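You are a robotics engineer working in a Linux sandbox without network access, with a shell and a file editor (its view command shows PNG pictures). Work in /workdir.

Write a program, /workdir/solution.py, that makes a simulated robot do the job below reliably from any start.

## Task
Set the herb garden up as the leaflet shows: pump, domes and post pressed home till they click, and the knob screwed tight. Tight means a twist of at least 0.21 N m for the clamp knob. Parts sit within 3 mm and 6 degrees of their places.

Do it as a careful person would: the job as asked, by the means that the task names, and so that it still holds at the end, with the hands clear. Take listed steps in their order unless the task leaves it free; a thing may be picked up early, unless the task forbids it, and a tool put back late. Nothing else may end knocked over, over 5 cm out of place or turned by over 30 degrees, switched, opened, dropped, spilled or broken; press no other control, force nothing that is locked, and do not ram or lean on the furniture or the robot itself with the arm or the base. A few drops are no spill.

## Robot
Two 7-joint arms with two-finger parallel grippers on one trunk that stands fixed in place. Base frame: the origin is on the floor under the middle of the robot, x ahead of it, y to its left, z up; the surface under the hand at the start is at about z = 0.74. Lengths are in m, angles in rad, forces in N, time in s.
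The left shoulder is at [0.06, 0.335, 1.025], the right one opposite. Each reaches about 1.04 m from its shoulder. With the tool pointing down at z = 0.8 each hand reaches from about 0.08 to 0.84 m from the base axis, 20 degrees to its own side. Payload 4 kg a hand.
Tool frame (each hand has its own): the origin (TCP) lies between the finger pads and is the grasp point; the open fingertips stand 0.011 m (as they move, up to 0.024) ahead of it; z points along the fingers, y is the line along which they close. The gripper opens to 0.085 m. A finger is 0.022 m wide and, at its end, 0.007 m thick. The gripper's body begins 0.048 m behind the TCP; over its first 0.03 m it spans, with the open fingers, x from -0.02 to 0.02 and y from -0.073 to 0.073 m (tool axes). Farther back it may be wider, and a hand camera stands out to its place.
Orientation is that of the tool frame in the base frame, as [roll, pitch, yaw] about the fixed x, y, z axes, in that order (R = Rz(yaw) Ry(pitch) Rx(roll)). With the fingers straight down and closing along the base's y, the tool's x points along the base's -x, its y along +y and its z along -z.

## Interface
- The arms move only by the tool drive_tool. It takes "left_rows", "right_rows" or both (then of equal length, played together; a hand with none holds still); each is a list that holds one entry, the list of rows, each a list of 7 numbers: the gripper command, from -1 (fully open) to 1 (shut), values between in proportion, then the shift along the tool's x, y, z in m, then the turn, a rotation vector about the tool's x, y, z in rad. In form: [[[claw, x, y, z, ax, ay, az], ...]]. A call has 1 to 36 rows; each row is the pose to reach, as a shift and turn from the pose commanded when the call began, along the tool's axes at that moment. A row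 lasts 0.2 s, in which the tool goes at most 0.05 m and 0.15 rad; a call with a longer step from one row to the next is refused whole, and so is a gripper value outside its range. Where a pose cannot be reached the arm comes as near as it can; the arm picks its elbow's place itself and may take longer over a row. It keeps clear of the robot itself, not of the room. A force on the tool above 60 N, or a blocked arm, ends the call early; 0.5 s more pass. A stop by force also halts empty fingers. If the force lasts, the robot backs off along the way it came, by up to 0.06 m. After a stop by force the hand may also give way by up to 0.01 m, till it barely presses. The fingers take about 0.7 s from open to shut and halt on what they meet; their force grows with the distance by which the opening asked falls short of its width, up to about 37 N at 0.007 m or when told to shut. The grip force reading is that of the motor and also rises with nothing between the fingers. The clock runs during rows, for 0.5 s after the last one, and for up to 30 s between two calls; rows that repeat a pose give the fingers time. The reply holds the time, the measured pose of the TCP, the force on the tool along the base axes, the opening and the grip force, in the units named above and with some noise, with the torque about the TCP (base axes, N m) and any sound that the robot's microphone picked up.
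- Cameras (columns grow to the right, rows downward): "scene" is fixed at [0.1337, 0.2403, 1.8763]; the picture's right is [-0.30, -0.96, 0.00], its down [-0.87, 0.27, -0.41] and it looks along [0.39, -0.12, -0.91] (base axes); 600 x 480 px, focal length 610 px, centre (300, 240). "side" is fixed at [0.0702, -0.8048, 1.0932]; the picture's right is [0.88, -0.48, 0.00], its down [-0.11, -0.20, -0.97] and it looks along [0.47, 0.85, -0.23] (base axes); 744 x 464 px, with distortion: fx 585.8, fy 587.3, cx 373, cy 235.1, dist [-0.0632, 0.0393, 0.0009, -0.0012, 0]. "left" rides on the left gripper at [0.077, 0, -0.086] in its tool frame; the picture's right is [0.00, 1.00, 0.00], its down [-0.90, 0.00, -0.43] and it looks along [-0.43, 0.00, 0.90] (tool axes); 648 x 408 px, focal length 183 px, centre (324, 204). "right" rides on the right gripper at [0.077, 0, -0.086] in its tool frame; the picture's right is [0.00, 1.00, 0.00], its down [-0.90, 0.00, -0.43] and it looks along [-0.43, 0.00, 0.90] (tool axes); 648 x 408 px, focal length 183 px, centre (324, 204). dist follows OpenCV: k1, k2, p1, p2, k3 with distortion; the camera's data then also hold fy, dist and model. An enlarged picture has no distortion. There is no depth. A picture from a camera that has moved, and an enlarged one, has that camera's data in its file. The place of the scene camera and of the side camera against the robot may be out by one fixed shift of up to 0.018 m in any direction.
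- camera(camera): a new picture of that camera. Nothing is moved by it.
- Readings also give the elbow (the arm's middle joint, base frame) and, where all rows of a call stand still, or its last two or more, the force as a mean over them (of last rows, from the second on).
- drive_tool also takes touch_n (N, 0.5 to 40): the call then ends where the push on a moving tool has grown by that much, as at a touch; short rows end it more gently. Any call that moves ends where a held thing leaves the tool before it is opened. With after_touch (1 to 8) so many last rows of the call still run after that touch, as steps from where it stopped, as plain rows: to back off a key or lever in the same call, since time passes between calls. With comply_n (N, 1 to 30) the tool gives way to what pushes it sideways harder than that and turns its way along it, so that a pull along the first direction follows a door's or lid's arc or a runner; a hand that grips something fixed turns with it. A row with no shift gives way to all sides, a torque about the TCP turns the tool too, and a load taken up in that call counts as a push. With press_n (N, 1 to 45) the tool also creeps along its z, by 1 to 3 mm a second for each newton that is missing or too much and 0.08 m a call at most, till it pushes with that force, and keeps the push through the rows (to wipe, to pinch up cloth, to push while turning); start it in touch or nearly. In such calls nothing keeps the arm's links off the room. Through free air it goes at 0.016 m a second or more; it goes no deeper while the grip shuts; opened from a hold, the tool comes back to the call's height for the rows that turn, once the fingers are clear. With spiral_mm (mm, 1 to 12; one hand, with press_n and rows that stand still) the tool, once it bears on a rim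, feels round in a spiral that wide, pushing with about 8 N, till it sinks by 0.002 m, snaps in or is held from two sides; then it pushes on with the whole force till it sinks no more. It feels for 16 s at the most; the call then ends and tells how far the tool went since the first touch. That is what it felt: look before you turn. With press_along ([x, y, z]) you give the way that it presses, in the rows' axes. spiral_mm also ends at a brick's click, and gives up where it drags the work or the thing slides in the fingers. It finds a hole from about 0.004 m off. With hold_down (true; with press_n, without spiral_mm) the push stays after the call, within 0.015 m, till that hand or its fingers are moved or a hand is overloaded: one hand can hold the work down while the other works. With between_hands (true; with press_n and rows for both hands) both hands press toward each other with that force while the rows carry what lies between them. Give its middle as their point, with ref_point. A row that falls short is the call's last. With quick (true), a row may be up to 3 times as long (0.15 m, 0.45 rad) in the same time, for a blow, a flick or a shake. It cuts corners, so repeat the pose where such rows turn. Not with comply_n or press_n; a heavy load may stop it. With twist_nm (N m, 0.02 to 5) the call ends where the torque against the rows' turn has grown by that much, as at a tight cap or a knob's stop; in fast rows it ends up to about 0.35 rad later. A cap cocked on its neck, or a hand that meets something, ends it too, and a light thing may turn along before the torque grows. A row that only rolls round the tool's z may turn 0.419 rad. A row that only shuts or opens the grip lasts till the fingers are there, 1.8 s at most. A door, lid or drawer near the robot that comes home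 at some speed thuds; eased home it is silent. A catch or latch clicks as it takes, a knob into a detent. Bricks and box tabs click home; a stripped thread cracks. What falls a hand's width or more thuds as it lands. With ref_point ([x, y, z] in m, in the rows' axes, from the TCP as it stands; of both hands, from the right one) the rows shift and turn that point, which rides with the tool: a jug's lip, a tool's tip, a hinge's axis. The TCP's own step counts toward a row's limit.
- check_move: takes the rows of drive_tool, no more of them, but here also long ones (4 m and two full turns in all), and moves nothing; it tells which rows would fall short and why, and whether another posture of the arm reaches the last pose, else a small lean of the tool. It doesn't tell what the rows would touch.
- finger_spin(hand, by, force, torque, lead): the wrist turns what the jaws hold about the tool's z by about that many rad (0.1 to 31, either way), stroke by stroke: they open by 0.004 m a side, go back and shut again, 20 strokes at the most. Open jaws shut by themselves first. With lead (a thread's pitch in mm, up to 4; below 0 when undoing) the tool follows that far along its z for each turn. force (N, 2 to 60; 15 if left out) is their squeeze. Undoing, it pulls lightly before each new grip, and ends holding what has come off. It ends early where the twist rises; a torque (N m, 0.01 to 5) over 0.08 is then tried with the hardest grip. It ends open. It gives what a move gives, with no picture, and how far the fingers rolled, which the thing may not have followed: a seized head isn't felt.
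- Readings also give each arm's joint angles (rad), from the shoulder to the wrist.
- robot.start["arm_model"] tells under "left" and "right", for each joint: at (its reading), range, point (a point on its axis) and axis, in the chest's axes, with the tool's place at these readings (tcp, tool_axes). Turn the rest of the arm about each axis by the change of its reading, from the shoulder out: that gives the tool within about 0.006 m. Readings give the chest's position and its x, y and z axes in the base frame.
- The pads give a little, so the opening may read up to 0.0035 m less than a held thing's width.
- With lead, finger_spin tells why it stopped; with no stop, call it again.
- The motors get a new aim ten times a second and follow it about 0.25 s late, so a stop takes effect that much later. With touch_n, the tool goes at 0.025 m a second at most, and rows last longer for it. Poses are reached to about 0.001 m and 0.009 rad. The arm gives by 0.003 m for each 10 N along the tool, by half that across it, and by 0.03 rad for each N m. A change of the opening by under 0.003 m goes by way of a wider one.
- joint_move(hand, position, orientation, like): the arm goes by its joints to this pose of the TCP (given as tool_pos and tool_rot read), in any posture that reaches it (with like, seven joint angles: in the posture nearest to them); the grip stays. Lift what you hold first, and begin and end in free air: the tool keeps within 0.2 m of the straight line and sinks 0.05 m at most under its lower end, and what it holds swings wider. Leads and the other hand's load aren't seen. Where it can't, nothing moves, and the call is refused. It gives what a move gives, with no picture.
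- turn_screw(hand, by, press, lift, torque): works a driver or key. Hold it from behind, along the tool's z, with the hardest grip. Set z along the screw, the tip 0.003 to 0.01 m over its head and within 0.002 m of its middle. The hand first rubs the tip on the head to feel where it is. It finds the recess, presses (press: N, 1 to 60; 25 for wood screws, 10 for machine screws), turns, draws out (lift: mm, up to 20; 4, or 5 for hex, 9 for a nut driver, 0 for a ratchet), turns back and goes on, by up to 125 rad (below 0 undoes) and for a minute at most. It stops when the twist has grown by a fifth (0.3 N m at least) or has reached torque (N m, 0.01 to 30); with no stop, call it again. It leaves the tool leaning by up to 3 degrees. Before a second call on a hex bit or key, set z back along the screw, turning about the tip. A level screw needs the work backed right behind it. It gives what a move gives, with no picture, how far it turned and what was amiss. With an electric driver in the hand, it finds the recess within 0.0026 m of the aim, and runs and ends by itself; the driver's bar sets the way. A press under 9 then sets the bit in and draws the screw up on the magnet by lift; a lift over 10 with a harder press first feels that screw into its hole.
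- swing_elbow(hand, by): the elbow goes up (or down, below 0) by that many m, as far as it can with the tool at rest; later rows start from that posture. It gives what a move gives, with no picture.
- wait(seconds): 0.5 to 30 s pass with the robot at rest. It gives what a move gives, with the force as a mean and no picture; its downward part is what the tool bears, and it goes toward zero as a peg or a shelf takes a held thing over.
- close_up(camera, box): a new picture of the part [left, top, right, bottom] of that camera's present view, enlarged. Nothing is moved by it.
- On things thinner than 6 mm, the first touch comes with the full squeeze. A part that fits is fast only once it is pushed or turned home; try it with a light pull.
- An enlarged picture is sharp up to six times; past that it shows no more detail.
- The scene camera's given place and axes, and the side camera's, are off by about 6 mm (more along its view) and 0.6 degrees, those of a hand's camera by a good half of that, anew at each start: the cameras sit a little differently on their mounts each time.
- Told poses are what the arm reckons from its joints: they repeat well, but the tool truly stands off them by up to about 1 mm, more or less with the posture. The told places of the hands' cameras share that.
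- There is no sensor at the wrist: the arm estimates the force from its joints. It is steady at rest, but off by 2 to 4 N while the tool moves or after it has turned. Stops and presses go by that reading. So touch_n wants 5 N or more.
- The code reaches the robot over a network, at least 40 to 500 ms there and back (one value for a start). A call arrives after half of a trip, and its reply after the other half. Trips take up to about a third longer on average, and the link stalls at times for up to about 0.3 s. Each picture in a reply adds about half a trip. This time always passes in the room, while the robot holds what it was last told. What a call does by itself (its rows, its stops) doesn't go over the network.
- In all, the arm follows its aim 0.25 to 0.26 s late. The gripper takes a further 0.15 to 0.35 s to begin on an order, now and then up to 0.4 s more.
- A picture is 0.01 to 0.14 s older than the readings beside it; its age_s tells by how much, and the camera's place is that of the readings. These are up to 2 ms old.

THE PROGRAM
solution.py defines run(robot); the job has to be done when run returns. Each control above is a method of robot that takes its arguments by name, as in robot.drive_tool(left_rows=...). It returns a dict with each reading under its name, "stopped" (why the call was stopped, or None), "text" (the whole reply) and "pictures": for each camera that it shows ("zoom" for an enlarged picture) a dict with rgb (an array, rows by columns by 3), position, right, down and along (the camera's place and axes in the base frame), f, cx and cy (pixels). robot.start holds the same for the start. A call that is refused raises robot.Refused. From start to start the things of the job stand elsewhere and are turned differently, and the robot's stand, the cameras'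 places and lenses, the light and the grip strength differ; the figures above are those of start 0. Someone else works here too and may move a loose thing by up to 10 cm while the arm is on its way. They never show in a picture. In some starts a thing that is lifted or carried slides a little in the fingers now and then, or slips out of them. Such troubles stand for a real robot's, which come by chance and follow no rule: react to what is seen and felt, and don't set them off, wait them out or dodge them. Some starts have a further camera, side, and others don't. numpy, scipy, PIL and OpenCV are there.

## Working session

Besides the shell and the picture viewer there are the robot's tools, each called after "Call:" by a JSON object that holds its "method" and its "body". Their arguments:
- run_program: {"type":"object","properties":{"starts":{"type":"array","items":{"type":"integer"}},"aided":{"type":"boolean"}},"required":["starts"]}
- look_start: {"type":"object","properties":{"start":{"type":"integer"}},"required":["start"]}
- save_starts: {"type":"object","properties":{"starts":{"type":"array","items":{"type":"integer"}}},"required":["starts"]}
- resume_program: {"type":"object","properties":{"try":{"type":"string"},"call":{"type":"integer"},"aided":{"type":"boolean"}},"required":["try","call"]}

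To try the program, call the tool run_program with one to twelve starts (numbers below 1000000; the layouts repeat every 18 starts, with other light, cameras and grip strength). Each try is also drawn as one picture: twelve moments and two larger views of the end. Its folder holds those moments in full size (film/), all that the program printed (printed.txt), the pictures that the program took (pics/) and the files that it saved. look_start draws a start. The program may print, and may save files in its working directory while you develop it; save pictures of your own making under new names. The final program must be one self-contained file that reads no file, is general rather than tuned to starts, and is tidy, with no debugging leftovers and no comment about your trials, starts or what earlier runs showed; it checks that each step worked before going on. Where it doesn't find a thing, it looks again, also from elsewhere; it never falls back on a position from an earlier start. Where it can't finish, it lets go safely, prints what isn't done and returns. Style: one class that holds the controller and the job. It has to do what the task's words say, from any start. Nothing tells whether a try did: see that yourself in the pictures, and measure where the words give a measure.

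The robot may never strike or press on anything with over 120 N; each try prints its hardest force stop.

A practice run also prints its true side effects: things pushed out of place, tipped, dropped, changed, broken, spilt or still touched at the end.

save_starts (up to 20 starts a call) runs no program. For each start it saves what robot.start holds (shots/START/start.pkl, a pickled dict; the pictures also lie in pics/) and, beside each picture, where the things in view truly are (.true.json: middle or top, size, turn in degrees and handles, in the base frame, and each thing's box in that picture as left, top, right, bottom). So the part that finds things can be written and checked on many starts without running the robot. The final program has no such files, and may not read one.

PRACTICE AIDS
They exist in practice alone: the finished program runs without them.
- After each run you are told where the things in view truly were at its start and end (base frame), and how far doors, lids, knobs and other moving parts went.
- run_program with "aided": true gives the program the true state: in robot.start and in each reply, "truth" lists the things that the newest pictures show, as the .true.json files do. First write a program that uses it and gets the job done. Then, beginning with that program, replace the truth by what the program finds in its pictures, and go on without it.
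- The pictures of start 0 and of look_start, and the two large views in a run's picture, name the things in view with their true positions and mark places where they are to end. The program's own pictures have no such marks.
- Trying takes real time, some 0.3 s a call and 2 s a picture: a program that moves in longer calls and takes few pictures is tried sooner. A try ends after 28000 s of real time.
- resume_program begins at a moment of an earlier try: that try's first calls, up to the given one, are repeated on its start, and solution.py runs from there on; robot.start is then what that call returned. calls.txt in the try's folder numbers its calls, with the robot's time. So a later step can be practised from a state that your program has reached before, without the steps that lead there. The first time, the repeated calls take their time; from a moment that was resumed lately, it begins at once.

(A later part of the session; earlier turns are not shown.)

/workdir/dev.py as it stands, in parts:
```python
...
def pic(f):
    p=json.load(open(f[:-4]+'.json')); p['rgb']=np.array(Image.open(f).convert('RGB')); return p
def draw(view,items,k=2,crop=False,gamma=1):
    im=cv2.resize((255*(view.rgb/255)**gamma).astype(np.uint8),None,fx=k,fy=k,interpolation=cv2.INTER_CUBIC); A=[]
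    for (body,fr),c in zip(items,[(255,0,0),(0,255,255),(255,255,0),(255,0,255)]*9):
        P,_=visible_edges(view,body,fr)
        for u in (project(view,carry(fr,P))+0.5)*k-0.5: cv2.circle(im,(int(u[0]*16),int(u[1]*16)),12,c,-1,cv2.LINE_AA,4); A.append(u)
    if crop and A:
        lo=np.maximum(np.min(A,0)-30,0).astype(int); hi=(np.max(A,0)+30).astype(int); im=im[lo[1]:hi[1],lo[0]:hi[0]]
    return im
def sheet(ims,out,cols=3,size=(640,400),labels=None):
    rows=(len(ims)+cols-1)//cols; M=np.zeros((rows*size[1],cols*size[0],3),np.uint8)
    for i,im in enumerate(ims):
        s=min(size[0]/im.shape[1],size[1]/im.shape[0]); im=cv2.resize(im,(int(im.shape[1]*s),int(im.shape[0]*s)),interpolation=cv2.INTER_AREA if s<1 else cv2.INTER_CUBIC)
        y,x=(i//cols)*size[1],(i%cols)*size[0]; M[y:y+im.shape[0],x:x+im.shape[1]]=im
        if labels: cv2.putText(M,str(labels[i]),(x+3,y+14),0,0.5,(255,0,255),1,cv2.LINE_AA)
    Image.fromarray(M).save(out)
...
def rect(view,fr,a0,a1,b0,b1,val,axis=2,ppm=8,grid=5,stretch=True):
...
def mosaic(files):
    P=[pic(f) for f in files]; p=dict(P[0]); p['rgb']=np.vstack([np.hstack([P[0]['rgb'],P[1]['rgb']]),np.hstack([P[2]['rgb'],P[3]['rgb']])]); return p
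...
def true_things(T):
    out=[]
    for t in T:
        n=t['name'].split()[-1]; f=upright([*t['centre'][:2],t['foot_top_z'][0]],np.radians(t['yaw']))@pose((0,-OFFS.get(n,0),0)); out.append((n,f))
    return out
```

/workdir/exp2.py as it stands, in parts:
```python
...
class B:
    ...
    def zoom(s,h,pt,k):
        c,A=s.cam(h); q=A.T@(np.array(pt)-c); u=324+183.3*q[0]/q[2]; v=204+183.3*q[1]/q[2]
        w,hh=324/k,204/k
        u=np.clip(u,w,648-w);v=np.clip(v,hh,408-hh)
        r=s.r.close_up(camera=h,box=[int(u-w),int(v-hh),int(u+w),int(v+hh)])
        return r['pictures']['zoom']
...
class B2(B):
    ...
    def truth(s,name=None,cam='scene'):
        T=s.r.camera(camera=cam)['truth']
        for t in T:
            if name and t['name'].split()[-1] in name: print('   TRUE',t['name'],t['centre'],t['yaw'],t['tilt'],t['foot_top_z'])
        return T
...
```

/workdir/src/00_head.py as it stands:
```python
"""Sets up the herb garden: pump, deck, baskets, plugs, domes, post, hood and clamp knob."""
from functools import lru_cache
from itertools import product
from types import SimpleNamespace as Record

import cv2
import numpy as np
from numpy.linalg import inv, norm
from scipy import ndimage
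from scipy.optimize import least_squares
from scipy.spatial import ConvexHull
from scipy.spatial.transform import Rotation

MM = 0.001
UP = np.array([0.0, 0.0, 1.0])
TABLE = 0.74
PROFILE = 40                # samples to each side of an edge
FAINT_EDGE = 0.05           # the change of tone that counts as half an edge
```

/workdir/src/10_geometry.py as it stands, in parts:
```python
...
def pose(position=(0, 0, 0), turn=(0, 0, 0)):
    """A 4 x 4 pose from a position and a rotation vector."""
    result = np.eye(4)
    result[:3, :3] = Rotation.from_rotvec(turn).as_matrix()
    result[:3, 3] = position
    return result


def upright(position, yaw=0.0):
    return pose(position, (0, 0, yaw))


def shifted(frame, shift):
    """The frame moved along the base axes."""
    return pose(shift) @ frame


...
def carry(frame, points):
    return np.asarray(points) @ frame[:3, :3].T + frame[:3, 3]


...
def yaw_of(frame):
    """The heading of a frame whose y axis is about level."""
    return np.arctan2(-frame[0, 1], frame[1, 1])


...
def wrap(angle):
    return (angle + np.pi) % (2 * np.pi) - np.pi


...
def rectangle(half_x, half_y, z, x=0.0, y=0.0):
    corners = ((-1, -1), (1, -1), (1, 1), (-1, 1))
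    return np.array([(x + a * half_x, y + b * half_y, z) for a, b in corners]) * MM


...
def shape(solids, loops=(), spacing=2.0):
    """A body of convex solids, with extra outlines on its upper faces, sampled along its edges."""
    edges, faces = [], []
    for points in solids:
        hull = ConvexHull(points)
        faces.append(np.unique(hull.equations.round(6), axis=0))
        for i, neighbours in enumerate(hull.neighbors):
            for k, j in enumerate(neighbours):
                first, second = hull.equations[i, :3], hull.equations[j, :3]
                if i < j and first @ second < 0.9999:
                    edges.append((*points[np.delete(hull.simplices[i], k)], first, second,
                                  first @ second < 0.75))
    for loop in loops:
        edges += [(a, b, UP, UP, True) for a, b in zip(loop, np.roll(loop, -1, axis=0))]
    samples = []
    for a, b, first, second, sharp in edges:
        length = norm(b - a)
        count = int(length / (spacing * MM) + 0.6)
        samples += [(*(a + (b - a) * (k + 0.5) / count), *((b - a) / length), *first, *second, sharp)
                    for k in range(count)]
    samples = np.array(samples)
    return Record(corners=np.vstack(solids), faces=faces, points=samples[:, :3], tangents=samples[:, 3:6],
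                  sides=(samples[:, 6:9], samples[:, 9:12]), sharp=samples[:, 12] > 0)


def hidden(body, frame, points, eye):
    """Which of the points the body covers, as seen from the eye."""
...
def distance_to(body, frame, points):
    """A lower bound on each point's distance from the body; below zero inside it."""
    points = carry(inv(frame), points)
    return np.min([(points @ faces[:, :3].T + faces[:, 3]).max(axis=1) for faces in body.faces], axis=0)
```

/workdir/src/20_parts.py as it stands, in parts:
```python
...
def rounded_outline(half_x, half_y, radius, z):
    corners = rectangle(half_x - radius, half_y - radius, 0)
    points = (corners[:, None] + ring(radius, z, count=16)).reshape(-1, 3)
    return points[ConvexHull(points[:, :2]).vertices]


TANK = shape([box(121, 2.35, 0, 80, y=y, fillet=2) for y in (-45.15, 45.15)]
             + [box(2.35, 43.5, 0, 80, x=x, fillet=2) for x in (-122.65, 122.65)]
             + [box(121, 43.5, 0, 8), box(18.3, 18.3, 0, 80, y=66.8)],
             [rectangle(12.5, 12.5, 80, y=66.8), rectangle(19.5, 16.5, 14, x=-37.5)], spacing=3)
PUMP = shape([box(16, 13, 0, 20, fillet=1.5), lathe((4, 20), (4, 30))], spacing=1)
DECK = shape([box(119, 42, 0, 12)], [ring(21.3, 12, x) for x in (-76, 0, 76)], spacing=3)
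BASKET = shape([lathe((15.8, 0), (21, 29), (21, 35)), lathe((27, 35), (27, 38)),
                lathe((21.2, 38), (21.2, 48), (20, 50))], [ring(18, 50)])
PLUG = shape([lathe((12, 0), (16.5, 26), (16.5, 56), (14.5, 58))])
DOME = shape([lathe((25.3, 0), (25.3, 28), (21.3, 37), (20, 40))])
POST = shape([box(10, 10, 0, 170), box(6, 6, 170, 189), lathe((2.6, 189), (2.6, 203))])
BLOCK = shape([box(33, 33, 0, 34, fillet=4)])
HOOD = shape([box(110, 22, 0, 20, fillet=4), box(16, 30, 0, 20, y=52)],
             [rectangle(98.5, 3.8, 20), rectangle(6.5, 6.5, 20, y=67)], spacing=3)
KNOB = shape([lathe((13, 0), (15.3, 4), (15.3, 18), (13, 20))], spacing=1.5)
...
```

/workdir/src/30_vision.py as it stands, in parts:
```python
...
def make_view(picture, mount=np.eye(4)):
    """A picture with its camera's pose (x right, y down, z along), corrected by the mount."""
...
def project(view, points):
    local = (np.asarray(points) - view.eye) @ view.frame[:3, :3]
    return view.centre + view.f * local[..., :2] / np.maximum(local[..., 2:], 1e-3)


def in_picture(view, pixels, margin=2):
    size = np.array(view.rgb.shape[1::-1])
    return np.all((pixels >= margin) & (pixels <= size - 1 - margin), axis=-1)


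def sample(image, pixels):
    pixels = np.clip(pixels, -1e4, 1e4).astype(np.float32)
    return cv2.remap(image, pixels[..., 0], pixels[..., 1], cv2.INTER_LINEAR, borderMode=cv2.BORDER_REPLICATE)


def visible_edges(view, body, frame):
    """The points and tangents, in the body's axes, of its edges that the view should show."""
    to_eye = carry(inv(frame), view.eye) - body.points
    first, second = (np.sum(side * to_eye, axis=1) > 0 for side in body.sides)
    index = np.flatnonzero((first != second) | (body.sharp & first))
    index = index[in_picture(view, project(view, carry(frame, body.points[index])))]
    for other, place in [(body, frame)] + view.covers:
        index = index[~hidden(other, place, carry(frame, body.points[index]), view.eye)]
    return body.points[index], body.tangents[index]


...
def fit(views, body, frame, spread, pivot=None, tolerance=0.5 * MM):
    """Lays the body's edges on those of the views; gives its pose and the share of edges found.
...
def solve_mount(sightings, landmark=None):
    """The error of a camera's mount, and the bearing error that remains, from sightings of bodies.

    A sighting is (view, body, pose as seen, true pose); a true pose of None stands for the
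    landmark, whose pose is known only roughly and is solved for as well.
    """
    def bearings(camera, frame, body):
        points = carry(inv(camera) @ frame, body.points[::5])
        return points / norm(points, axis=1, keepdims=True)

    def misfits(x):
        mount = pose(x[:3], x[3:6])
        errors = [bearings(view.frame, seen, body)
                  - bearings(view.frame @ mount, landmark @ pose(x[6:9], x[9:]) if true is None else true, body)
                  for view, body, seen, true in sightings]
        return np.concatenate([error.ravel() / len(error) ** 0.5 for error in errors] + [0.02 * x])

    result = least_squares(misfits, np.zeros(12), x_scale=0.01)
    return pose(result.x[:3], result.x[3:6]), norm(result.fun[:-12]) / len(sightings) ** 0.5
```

View /workdir/v/a.png

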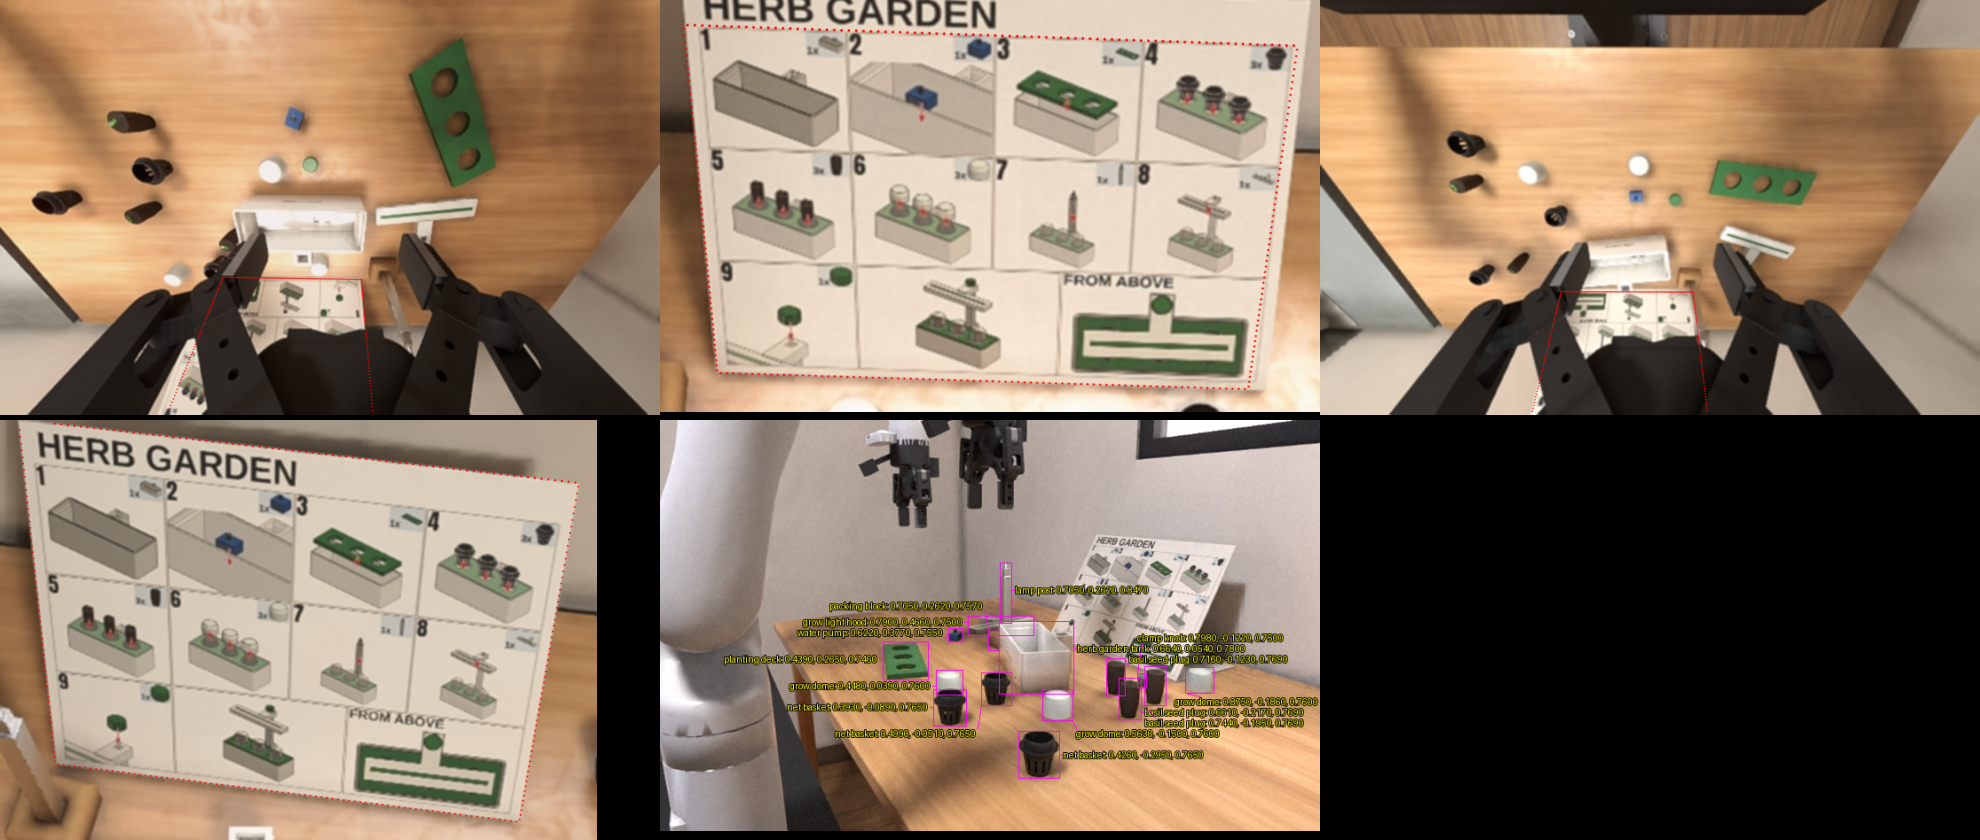

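```bash
cd /workdir && cat > src/40_search.py <<'E'


# ---------------------------------------------------------------- finding parts

def colour_match(tones, colour):
    """From 0 to 1: how well tones go with a colour, under any likely light."""
    def ramp(values, none, full):
        return np.clip((values - none) / (full - none), 0, 1)

    brightness, reddish, yellowish = np.moveaxis(tones, -1, 0)
    if colour == "green":
        return ramp(reddish, 0.0, -0.2) * ramp(yellowish, 0.0, 0.1)
    if colour == "blue":
        return ramp(yellowish, 0.0, -0.15) * ramp(reddish + yellowish, 0.0, -0.15)
    if colour == "dark":
        return ramp(brightness, 5.05, 4.75) * ramp(reddish + yellowish, 1.0, 0.75)
    if colour == "pale":
        return ramp(brightness, 4.5, 4.8) * ramp(np.abs(reddish) + np.abs(yellowish), 0.75, 0.5)
    return np.ones_like(brightness)


def colour_share(view, kind, frame):
    """How much of a part at that pose has its colour, and how much of it is in sight at all."""
    points = carry(frame, kind.body.inside)
    points = points[in_picture(view, project(view, points))]
    for body, place in view.covers:
        points = points[~hidden(body, place, points, view.eye)]
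    if not len(points):
        return 0.0, 0.0
    match = colour_match(sample(view.tones, project(view, points)[None]), kind.colour)
    return float(match.mean()), len(points) / len(kind.body.inside)


def free_pixels(view, known):
    """1 where the picture shows none of the known bodies, else 0."""
    free = np.ones(view.rgb.shape[:2], np.uint8)
    for body, frame in known:
        for solid in body.solids:
            pixels = np.clip(project(view, carry(frame, solid)), -1e4, 1e4)
            cv2.fillConvexPoly(free, cv2.convexHull(pixels.astype(np.int32)), 0)
    return cv2.erode(free, np.ones((5, 5)), borderValue=0).astype(np.float32)


def edge_fields(view, reach):
    """For eight directions: how clear an edge across that direction lies within reach of each pixel."""
    right, down = (cv2.Sobel(view.tones, cv2.CV_32F, k, 1 - k, scale=0.4) for k in (1, 0))
    xx, yy, xy = (np.sum(a * b, axis=-1) for a, b in ((right, right), (down, down), (right, down)))
    marks = (xx + yy) / (xx + yy + 4 * FAINT_EDGE ** 2 + 6 * np.median(xx + yy))
    angles = np.arctan2(2 * xy, xx - yy)
    disc = cv2.getStructuringElement(cv2.MORPH_ELLIPSE, (2 * int(0.7 * reach) + 1,) * 2)
    fields = np.array([cv2.GaussianBlur(cv2.dilate(marks * np.maximum(np.cos(angles - k * np.pi / 4), 0) ** 2, disc),
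                                        (0, 0), 0.4 * reach) for k in range(8)])
    return fields - 0.5 * fields.mean(axis=0)


def outline_scores(view, fields, free, body, frame, spots):
    """How well the body's outline meets edges when it is shifted to each of the spots."""
    scores = np.zeros(len(spots))
    cell = 0.12 * norm(spots.mean(axis=0) - view.eye)
    cells = np.unique(np.floor(spots / cell), axis=0, return_inverse=True)[1].ravel()
    for members in (cells == k for k in range(cells.max() + 1)):
        middle = shifted(frame, spots[members].mean(axis=0))
        points, tangents = visible_edges(view, body, middle, most=120)
        if len(points) < 10:
            continue
        along = project(view, carry(middle, points + 1e-4 * tangents)) - project(view, carry(middle, points))
        directions = np.rint(np.arctan2(along[:, 0], -along[:, 1]) * 8 / np.pi).astype(int) % 8
        pixels = np.rint(project(view, spots[members, None] + carry(frame, points))).astype(int)
        columns, rows = np.moveaxis(np.clip(pixels, 0, np.array(free.shape[::-1]) - 1), -1, 0)
        weights = free[rows, columns]
        scores[members] = (np.sum(fields[directions, rows, columns] * weights, axis=1)
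                           / np.maximum(weights.sum(axis=1), 0.7 * len(points)))
    return scores


def candidates(view, kind, rests, spots, known, count):
    """Rough poses, well apart and the likeliest first, of such a part lying on one of the spots."""
    spots = spots[in_picture(view, project(view, spots))]
    if not len(spots):
        return []
    scale = view.f / np.median((spots - view.eye) @ view.frame[:3, 2])
    free = free_pixels(view, known)
    tint = np.dstack([colour_match(view.tones, kind.colour) * free, free])
    near = cv2.blur(tint[..., 0], (int(1.5 * kind.body.radius * scale) + 1,) * 2)
    spots = spots[look_up(near, project(view, spots + kind.body.middle[2] * UP)) > 0.1]
    fields = edge_fields(view, max(0.6 * GRID * scale, 1.5))
    found = []
    for rest in rests:
        for frame in turned_copies(kind, rest):
            left, inside = spots, carry(frame, kind.body.inside)
            for points, needed in ((inside[:5], 0.2), (inside, 0.4)):
                matched, seen = look_up(tint, project(view, left[:, None] + points)).mean(axis=1).T
                left = left[(seen >= needed) & (matched > 0.55 * seen)]
            if len(left):
                scores = outline_scores(view, fields, free, kind.body, frame, left)
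                found += [(scores[i], shifted(frame, left[i])) for i in spaced_best(left, scores, count)]
    places = np.array([frame[:3, 3] for _, frame in found])
    return [found[i][1] for i in spaced_best(places, np.array([score for score, _ in found]), count)]


def turned_copies(kind, rest):
    """The resting pose at enough headings to meet any of them within a step of the grid."""
    symmetry = kind.symmetry if abs(rest[2, 2]) > 0.99 else 1
    count = 1 if symmetry == ROUND else int(2 * np.pi / symmetry * kind.body.radius / (1.5 * GRID)) + 1
    return [upright((0, 0, 0), 2 * np.pi * k / (count * symmetry)) @ rest for k in range(count)]


def spaced_best(places, scores, count):
    """The indices of the highest scores, leaving out places beside a better one."""
    scores, best = scores.copy(), []
    while len(best) < count and scores.max(initial=0) > 0.05:
        best.append(scores.argmax())
        scores[norm(places - places[best[-1]], axis=1) < 2 * GRID] = 0
    return best


def settle(view, kind, frame, reach=1.5 * GRID):
    """Fits a resting part by sliding and turning it a little; gives its pose and a score up to 1."""
    symmetric = kind.symmetry == ROUND and abs(frame[2, 2]) > 0.99
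    turn = 0 if symmetric else min(reach / kind.body.radius, 0.35)
    pivot = upright(carry(frame, kind.body.middle))
    tolerance = max(0.5 * MM, 1.2 * norm(frame[:3, 3] - view.eye) / view.f)
    frame, score = fit([view], kind.body, frame, (reach, reach, 0, 0, 0, turn), pivot, tolerance)
    share, in_sight = colour_share(view, kind, frame)
    return frame, score * min(share / 0.7, 1) * min(in_sight / 0.6, 1)


def search(view, kind, rests, spots, known, count=1):
    """Up to count parts of a kind on the spots, clear of the known bodies, as (pose, score)."""
    rough = candidates(view, kind, rests, spots, known, 2 * count + 3)
    found, taken = [], list(known)
    for frame, score in sorted((settle(view, kind, frame) for frame in rough), key=lambda hit: -hit[1]):
        inside = carry(frame, kind.body.inside)
        if score > FOUND and all(distance_to(*other, inside).min() > -2 * MM for other in taken):
            found.append((frame, score))
            taken.append((kind.body, frame))
    return found[:count]


def spots_within(low, high, level=TABLE):
    return np.array([(x, y, level) for x in np.arange(low[0], high[0], GRID) for y in np.arange(low[1], high[1], GRID)])
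E
cat >> src/00_head.py <<'E'
GRID = 6 * MM               # the step of the search for a part
FOUND = 0.3                 # the least score at which a part counts as seen
ROUND = 24                  # the symmetry of a round part
E
python - <<'E'
import re
p='/workdir/src/10_geometry.py'; s=open(p).read()
s=s.replace('''    samples = np.array(samples)
    return Record(corners=np.vstack(solids), faces=faces, points=samples[:, :3], tangents=samples[:, 3:6],
                  sides=(samples[:, 6:9], samples[:, 9:12]), sharp=samples[:, 12] > 0)
''','''    samples, corners = np.array(samples), np.vstack(solids)
    low, high = corners.min(axis=0), corners.max(axis=0)
    body = Record(solids=solids, faces=faces, corners=corners, middle=(low + high) / 2, radius=norm(high - low) / 2,
                  points=samples[:, :3], tangents=samples[:, 3:6], sides=(samples[:, 6:9], samples[:, 9:12]),
                  sharp=samples[:, 12] > 0)
    scatter = np.random.default_rng(0).uniform(low, high, (3000, 3))
    body.inside = scatter[distance_to(body, np.eye(4), scatter) < -MM][:30]
    return body
''')
open(p,'w').write(s)
p='/workdir/src/30_vision.py'; s=open(p).read()
s=s.replace('''def visible_edges(view, body, frame):''','''def look_up(image, pixels):
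    pixels = np.clip(np.rint(pixels).astype(int), 0, np.array(image.shape[1::-1]) - 1)
    return image[pixels[..., 1], pixels[..., 0]]


def visible_edges(view, body, frame, most=1500):''')
s=s.replace('''    index = index[in_picture(view, project(view, carry(frame, body.points[index])))]
''','''    index = index[::len(index) // most + 1]
    index = index[in_picture(view, project(view, carry(frame, body.points[index])))]
''')
s=s.replace('''    def bearings(camera, frame, body):
        points = carry(inv(camera) @ frame, body.points[::5])
''','''    def bearings(camera, frame, points):
        points = carry(inv(camera) @ frame, points)
''').replace('''        errors = [bearings(view.frame, seen, body)
                  - bearings(view.frame @ mount, landmark @ pose(x[6:9], x[9:]) if true is None else true, body)
                  for view, body, seen, true in sightings]
''','''        errors = [bearings(view.frame, seen, points)
                  - bearings(view.frame @ mount, landmark @ pose(x[6:9], x[9:]) if true is None else true, points)
                  for (view, _, seen, true), points in zip(sightings, outlines)]
''').replace('''    result = least_squares(''','''    outlines = [visible_edges(view, body, seen, most=200)[0] for view, body, seen, _ in sightings]
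    result = least_squares(''')
open(p,'w').write(s)
p='/workdir/src/20_parts.py'; s=open(p).read()
s=re.sub(r'def rounded_outline.*?\n\n\n','',s,flags=re.S).replace('rectangle(12.5, 12.5, 80, y=66.8)','rectangle(10.6, 10.6, 80, y=66.8)')
s+='''LEAFLET = shape([np.vstack([rectangle(210, 3, 5, y=3), rectangle(210, 3, 263, y=152)])], spacing=5)
PACKED_POST = shape(BLOCK.solids + [solid + 6 * MM * UP for solid in POST.solids])
KINDS = {n: Record(name=n, body=b, colour=c, symmetry=k, count=m) for n,b,c,k,m in [('leaflet',LEAFLET,'pale',1,1),('tank',TANK,'pale',1,1),('deck',DECK,'green',2,1),('hood',HOOD,'pale',1,1),('basket',BASKET,'dark',ROUND,3),('plug',PLUG,'dark',ROUND,3),('dome',DOME,'pale',ROUND,3),('knob',KNOB,'green',ROUND,1),('pump',PUMP,'blue',2,1),('post',PACKED_POST,'any',4,1)]}
'''
open(p,'w').write(s)
E
cat >> dev.py <<'E'
def scene_of(s):
    if s<=10: return mosaic(sorted(glob.glob(f'runs/010_start{s}/pics/*zoom.png'))[4:]), json.load(open(f'runs/010_start{s}/truth.json'))
    P=[pic(f) for f in sorted(glob.glob(f'runs/011_start{s}/pics/*zoom.png'))[2:6]]; p=dict(P[0]); im=np.zeros((952,1190,3),np.uint8)
    for q in P:
        x,y=int(round(p['cx']-q['cx'])),int(round(p['cy']-q['cy'])); im[y:y+480,x:x+600]=q['rgb']
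    p['rgb']=im; return p, json.load(open(f'runs/011_start{s}/truth.json'))
E
cat > tools/test_search.py <<'E'
exec(open('/workdir/dev.py').read())
import time
ims=[]
for s in map(int,sys.argv[1:]):
    p,T=scene_of(s); v=make_view(p); T=true_things(T); spots=spots_within((.28,-.55),(1.0,.75)); out=''; t00=time.time()
    for k in KINDS.values():
        t0=time.time(); R=search(v,k,[np.eye(4)],spots,v.covers,k.count+1); out+=' '+k.name[:4]
        for i,(f,sc) in enumerate(R):
            c=[g for n,g in T if n==k.name]; e=min([norm((g-f)[:2,3]) for g in c]+[9])
            if i<k.count:
                v.covers.append((k.body,f)); out+=' %.2f'%sc+('' if e<.04 or not c else '!!')
                if c and k.symmetry<ROUND and abs(wrap((yaw_of(f)-yaw_of(c[0]))*k.symmetry))/k.symmetry>.12: out+='YAW'
                if k.name=='leaflet': out+='(%.2f %.2f %d)'%(*f[:2,3],np.degrees(yaw_of(f)))
            else: out+=' [%.2f]'%sc
        if len(R)<k.count: out+=' MISSING'
        if time.time()-t0>3: out+=' %.0fs'%(time.time()-t0)
    print(s,out,'%.0fs'%(time.time()-t00),flush=True)
    c=v.covers; v.covers=[]; ims.append(draw(v,c,1,crop=True))
sheet(ims[:4],'v/a.png',2,(900,600))
E
python tools/test_search.py 0 3 7 9
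cat > /tmp/a.py <<'E'
exec(open('/workdir/dev.py').read())
ims=[rect(make_view(pic(glob.glob(f'shots/{s}/pics/*left.png')[0])),np.eye(4),100,1000,600,1200,740,ppm=.25,grid=100,stretch=False) for s in range(18)]
sheet(ims,'v/b.png',6,(225,150))
E
python /tmp/a.py
```

```text
0  leaf 0.72(0.87 0.09 -88) [0.65] 16s tank 0.66 6s deck 0.78 hood 0.86 4s bask 0.75 0.74 0.73 plug 0.82 0.81 0.81 [0.37] dome 0.62 0.59 0.58 [0.34] knob 0.79 pump 0.79 post 0.74 11s 44s
3  leaf 0.67(0.84 -0.00 -92) [0.56] 11s tank 0.72 4s deck 0.89 hood 0.89 bask 0.76 0.71 0.69 [0.36] plug 0.83 0.79 0.79 [0.48] dome 0.72 0.72 0.66 knob 0.82 pump 0.81 post MISSING 14s 35s
7  leaf 0.75(0.84 0.11 -89) [0.63] 38s tank 0.58 15s deck 0.85 hood 0.84 12s bask 0.77 0.69 0.68 [0.38] plug 0.83 0.83 0.79 dome 0.68 0.68 0.58 [0.34] knob 0.77 pump 0.81 post 0.71 13s 84s
9  leaf 0.66(0.88 0.23 -89) [0.61] 16s tank 0.59 6s deck 0.91 hood 0.85 4s bask 0.83 0.82 0.76 plug 0.74 0.68 0.64 [0.46] dome 0.57 0.54 0.52 knob 0.69 pump 0.83 post 0.74 [0.43] 10s 42s
```

View /workdir/v/b.png

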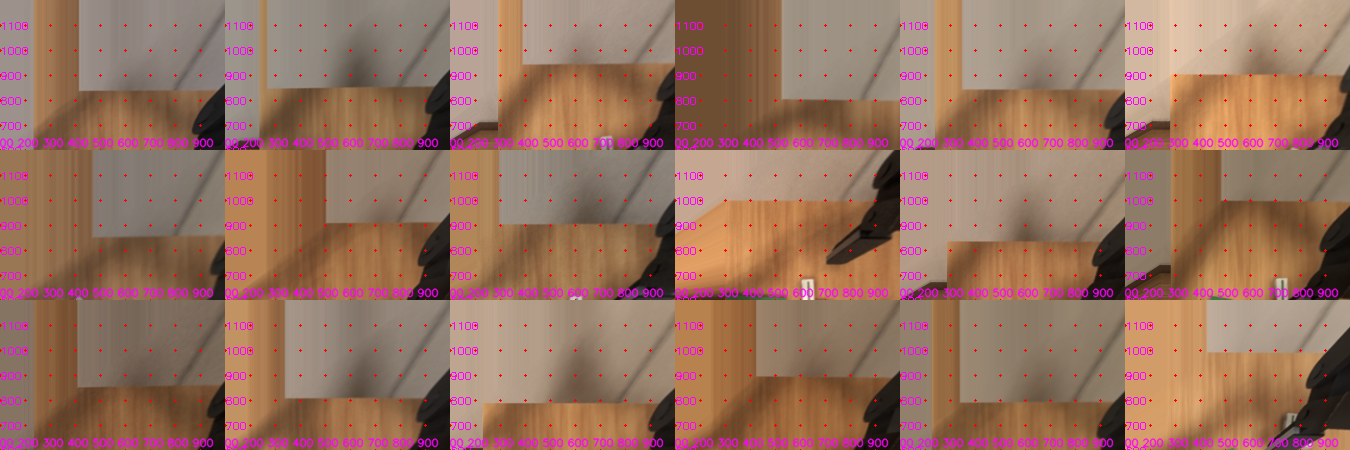

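```bash
cd /workdir && python - <<'E'
p='/workdir/src/40_search.py'; s=open(p).read()
a=s.index('def outline_scores'); b=s.index('def spaced_best')
s=s[:a]+'''def pixel_indices(view, spots, points):
    """For each spot and each point shifted by it, the index of its pixel in the flattened picture."""
    height, width = view.rgb.shape[:2]
    first, second = (np.float32(part @ view.frame[:3, :3]).T for part in (spots - view.eye, points))
    x, y, z = first[:, :, None] + second[:, None, :]
    scale = np.float32(view.f) / np.maximum(z, np.float32(MM))
    columns = np.clip(x * scale + np.float32(view.centre[0] + 0.5), 0, width - 1).astype(np.int32)
    rows = np.clip(y * scale + np.float32(view.centre[1] + 0.5), 0, height - 1).astype(np.int32)
    return rows * width + columns


def outline_scores(view, fields, free, body, frame, spots):
    """How well the body's outline meets edges when it is shifted to each of the spots."""
    scores = np.zeros(len(spots))
    cell = 0.15 * norm(spots.mean(axis=0) - view.eye)
    cells = np.floor(spots[:, :2] / cell) @ (1, 1000)
    for members in (cells == k for k in np.unique(cells)):
        middle = shifted(frame, spots[members].mean(axis=0))
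        points, tangents = visible_edges(view, body, middle, most=120)
        if len(points) < 10:
            continue
        along = project(view, carry(middle, points + 1e-4 * tangents)) - project(view, carry(middle, points))
        directions = np.rint(np.arctan2(along[:, 0], -along[:, 1]) * 8 / np.pi).astype(int) % 8
        pixels = pixel_indices(view, spots[members], carry(frame, points))
        weights = free.take(pixels)
        scores[members] = (np.sum(fields.take(directions * free.size + pixels) * weights, axis=1)
                           / np.maximum(weights.sum(axis=1), 0.8 * len(points)))
    return scores


def candidates(view, kind, rests, area, known, count):
    """Rough poses, well apart and the likeliest first, of such a part resting within the area."""
    step = grid_step(kind)
    spots = np.array(list(product(*(np.arange(low, high, step) for low, high in area), [0.0])))
    middle = carry(rests[0], kind.body.middle)
    spots = spots[in_picture(view, project(view, spots + middle))]
    if not len(spots):
        return []
    scale = view.f / np.median((spots + middle - view.eye) @ view.frame[:3, 2])
    free = free_pixels(view, known)
    tint = colour_match(view.tones, kind.colour) * free
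    fields = edge_fields(view, max(0.6 * step * scale, 1.5))
    found = []
    for rest in rests:
        for frame in turned_copies(kind, rest):
            left, inside = spots, carry(frame, kind.body.inside)
            for points, needed in ((inside[:4], 0.2), (inside, 0.4)):
                pixels = pixel_indices(view, left, points)
                matched, seen = tint.take(pixels).mean(axis=1), free.take(pixels).mean(axis=1)
                left = left[(seen >= needed) & (matched > (needed + 0.2) * seen)]
            if len(left):
                scores = outline_scores(view, fields, free, kind.body, frame, left)
                found += [(scores[i], shifted(frame, left[i])) for i in spaced_best(left, scores, count, 2 * step)]
    places = np.array([frame[:3, 3] for _, frame in found])
    return [found[i][1] for i in spaced_best(places, np.array([score for score, _ in found]), count, 2 * step)]


def grid_step(kind):
    return max(5 * MM, kind.body.radius / 14)


def turned_copies(kind, rest):
    """The resting pose at enough headings to meet any of them within a step of the grid."""
    symmetry = kind.symmetry if abs(rest[2, 2]) > 0.99 else 1
    radius = norm(carry(rest, kind.body.corners)[:, :2], axis=1).max()
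    count = 1 if symmetry == ROUND else int(2 * np.pi / symmetry * radius / (1.5 * grid_step(kind))) + 1
    return [upright((0, 0, 0), 2 * np.pi * k / (count * symmetry)) @ rest for k in range(count)]


'''+s[b:]
s=s.replace('def spaced_best(places, scores, count):','def spaced_best(places, scores, count, gap):').replace('< 2 * GRID] = 0','< gap] = 0')
s=s.replace('def settle(view, kind, frame, reach=1.5 * GRID):','def settle(view, kind, frame, reach):')
s=s.replace('def search(view, kind, rests, spots, known, count=1):','def search(view, kind, rests, area, known, count=1):').replace('parts of a kind on the spots','parts of a kind within the area').replace('rough = candidates(view, kind, rests, spots, known, 2 * count + 3)','rough = candidates(view, kind, rests, area, known, 2 * count + 4)')
s=s.replace('''    found, taken = [], list(known)
    for frame, score in sorted((settle(view, kind, frame) for frame in rough), key=lambda hit: -hit[1]):''','''    hits = [settle(view, kind, frame, 1.5 * grid_step(kind)) for frame in rough]
    found, taken = [], list(known)
    for frame, score in sorted(hits, key=lambda hit: -hit[1]):''')
s=s[:s.index('\n\ndef spots_within')]
open(p,'w').write(s)
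E
sed -i '/^GRID/d' src/00_head.py
sed -i 's/spots=spots_within((.28,-.55),(1.0,.75))/spots=((.28,1.0),(-.55,.75))/; s/\[np.eye(4)\]/[pose(TABLE*UP)]/' tools/test_search.py
(python tools/test_search.py 0 1 2 4 5 6 7 8 9 > /tmp/o1 &  python tools/test_search.py 3 10 11 12 13 14 15 16 17 > /tmp/o2; wait; cat /tmp/o1 /tmp/o2)
```

```text
0  leaf 0.72(0.87 0.09 -88) [0.42] 3s tank 0.66 [0.31] 5s deck 0.78 hood 0.86 bask 0.74 0.73 0.73 plug 0.81 0.81 0.81 [0.38] dome 0.62 0.60 0.59 [0.38] knob 0.77 pump 0.79 post 0.74 [0.31] 19s
1  leaf 0.79(0.89 0.06 -86) [0.62] tank 0.56 3s deck 0.79 hood 0.78 bask 0.79 0.76!! 0.75!! [0.36] plug 0.77!! 0.74 0.72 [0.33] dome 0.64 0.63 0.62!! [0.34] knob 0.76 pump 0.85 post 0.66 20s
2  leaf 0.78(0.70 -0.56 179) [0.66] tank 0.74 [0.39] deck 0.85 hood 0.86 [0.44] bask 0.81 0.79 0.77 [0.37] plug 0.78 0.78 0.78 [0.45] dome 0.68 0.67 0.66 [0.49] knob 0.72 [0.50] pump 0.85 post 0.68 [0.50] 12s
4  leaf 0.64(0.87 0.09 -89) [0.51] tank 0.66 [0.39] deck 0.89 hood 0.86 [0.43] bask 0.79 0.76 0.75 [0.39] plug 0.81 0.81 0.77 [0.32] dome 0.68 0.67 0.65 knob 0.70 pump 0.73 post 0.73 [0.34] 13s
5  leaf 0.73(0.94 0.15 -88) [0.69] tank 0.72 deck 0.80 hood 0.85 bask 0.82 0.82 0.75 [0.40] plug 0.82 0.80 0.76 dome 0.69 0.65 0.59 knob 0.73 pump 0.90 post 0.71 [0.46] 11s
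6  leaf 0.74(0.82 0.06 -90) [0.52] tank 0.71 deck 0.77 hood 0.81 bask 0.73 0.71 0.68 [0.36] plug 0.81 0.77 0.75 dome 0.68 0.65 0.61 knob 0.67 pump 0.84 post 0.67 15s
7  leaf 0.75(0.84 0.11 -89) [0.66] tank 0.58 [0.32] 3s deck 0.85 hood 0.84 bask 0.76 0.72 0.70 [0.39] plug 0.83 0.83 0.79 dome 0.69 0.67 0.58 [0.35] knob 0.77 pump 0.80 post 0.71 16s
8  leaf 0.71(0.81 0.17 -85) [0.44] tank 0.72 3s deck 0.70 hood 0.76 bask 0.75 0.72 0.67 [0.37] plug 0.80 0.79 0.77 [0.49] dome 0.68 0.66 0.61 knob 0.66 pump 0.71 post 0.70 14s
9  leaf 0.66(0.88 0.23 -89) [0.51] tank 0.60 4s deck 0.91 hood 0.85 bask 0.83 0.81 0.75 [0.32] plug 0.74 0.67 0.64 [0.47] dome 0.56 0.55 0.54 knob 0.68 pump 0.83 post 0.74 [0.39] 15s
3  leaf 0.67(0.84 -0.00 -92) [0.63] tank 0.72 deck 0.89 hood 0.89 bask 0.76 0.73 0.69 [0.35] plug 0.83 0.80 0.79 [0.48] dome 0.71 0.71 0.66 knob 0.82 pump 0.81 post 0.59 [0.33] 16s
10  leaf 0.61(0.92 -0.05 -91) [0.49] tank 0.63 deck 0.72 hood 0.86 bask 0.77 0.75 0.74 plug 0.75 0.75 0.68 [0.40] dome 0.73 0.62 0.59 knob 0.73 pump 0.79 post 0.67 4s 16s
11  leaf 0.78(0.90 0.17 -86) [0.65] tank 0.64 3s deck 0.92 hood 0.84 bask 0.74 0.73 0.73 [0.36] plug 0.80 0.79 0.58 [0.42] dome 0.63 0.54 0.52 knob 0.70 pump 0.86 post 0.69 14s
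12  leaf 0.63(0.86 0.00 -90) [0.48] tank 0.69 deck 0.85 hood 0.90 4s bask 0.79 0.78 0.71 [0.39] plug 0.83 0.79 MISSING dome 0.73 0.68 0.61 knob 0.75 pump 0.80 post 0.64 [0.35] 15s
13  leaf 0.79(0.82 -0.04 -89) [0.72] tank 0.66 deck 0.78 hood 0.87 [0.50] bask 0.80!! 0.77!! 0.73 [0.43] plug 0.82!! 0.80 0.78 [0.44] dome 0.67 0.66 0.62 knob 0.75 pump 0.90 post 0.60 12s
14  leaf 0.71(0.87 -0.05 -92) [0.55] tank 0.62 4s deck 0.88 hood 0.83 bask 0.78 0.77 0.74 [0.33] plug 0.82 0.81 0.66 [0.43] dome 0.63 0.62 0.59 [0.42] knob 0.87 pump 0.89 post 0.64 [0.44] 16s
15  leaf 0.75(0.85 0.13 -90) [0.66] tank 0.61 4s deck 0.87 hood 0.86 bask 0.74 0.67 0.65 plug 0.72 MISSING dome 0.67 0.59 0.49 knob 0.76 pump 0.74 post 0.64 [0.37] 16s
16  leaf 0.82(0.87 -0.02 -90) [0.68] tank 0.71 3s deck 0.75 hood 0.83 bask 0.76 0.73 0.73 [0.37] plug 0.82 0.64 0.56 [0.36] dome 0.65 0.63 0.63 [0.39] knob 0.71 pump 0.82 post 0.61 16s
17  leaf 0.74(0.86 0.19 -89) [0.66] tank 0.66 4s deck 0.88 hood 0.86 bask 0.81 0.80 0.78 [0.34] plug 0.81 0.79 0.78 [0.45] dome 0.62 0.62 0.54 [0.34] knob 0.87 pump 0.91 post 0.67 16s
```

```bash
cd /workdir && python tools/test_search.py 2 12 13 15 >/dev/null; cat > /tmp/a.py <<'E'
exec(open('/workdir/dev.py').read())
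for s in (11,12,15,16):
    p,T=scene_of(s); v=make_view(p)
    for n,f in true_things(T):
        if n=='plug':
            g,sc=fit([v],PLUG,f,(.03,.03,0,0,0,0),tolerance=1.3*MM); print(s,round(sc,2),np.median(sample(v.tones,project(v,carry(g,PLUG.inside))[None])[0],0).round(2),end=' ')
    print(np.median(v.tones[300:700,300:900].reshape(-1,3),0))
E
python /tmp/a.py
```

```text
11 0.74 [4.8  0.32 0.34] 11 0.44 [4.71 0.43 0.43] 11 0.8 [4.63 0.33 0.34] [5.4042 0.3471 0.5765]
12 0.74 [4.7  0.26 0.18] 12 0.79 [4.85 0.33 0.25] 12 0.79 [4.69 0.27 0.22] [5.4295 0.3096 0.3606]
15 0.79 [4.84 0.4  0.36] 15 0.29 [5.53 0.17 0.47] 15 0.73 [4.9  0.39 0.37] [5.5422 0.1527 0.5228]
16 0.78 [4.86 0.28 0.26] 16 0.79 [4.85 0.29 0.29] 16 0.8 [4.68 0.27 0.27] [5.4571 0.3082 0.4504]
```

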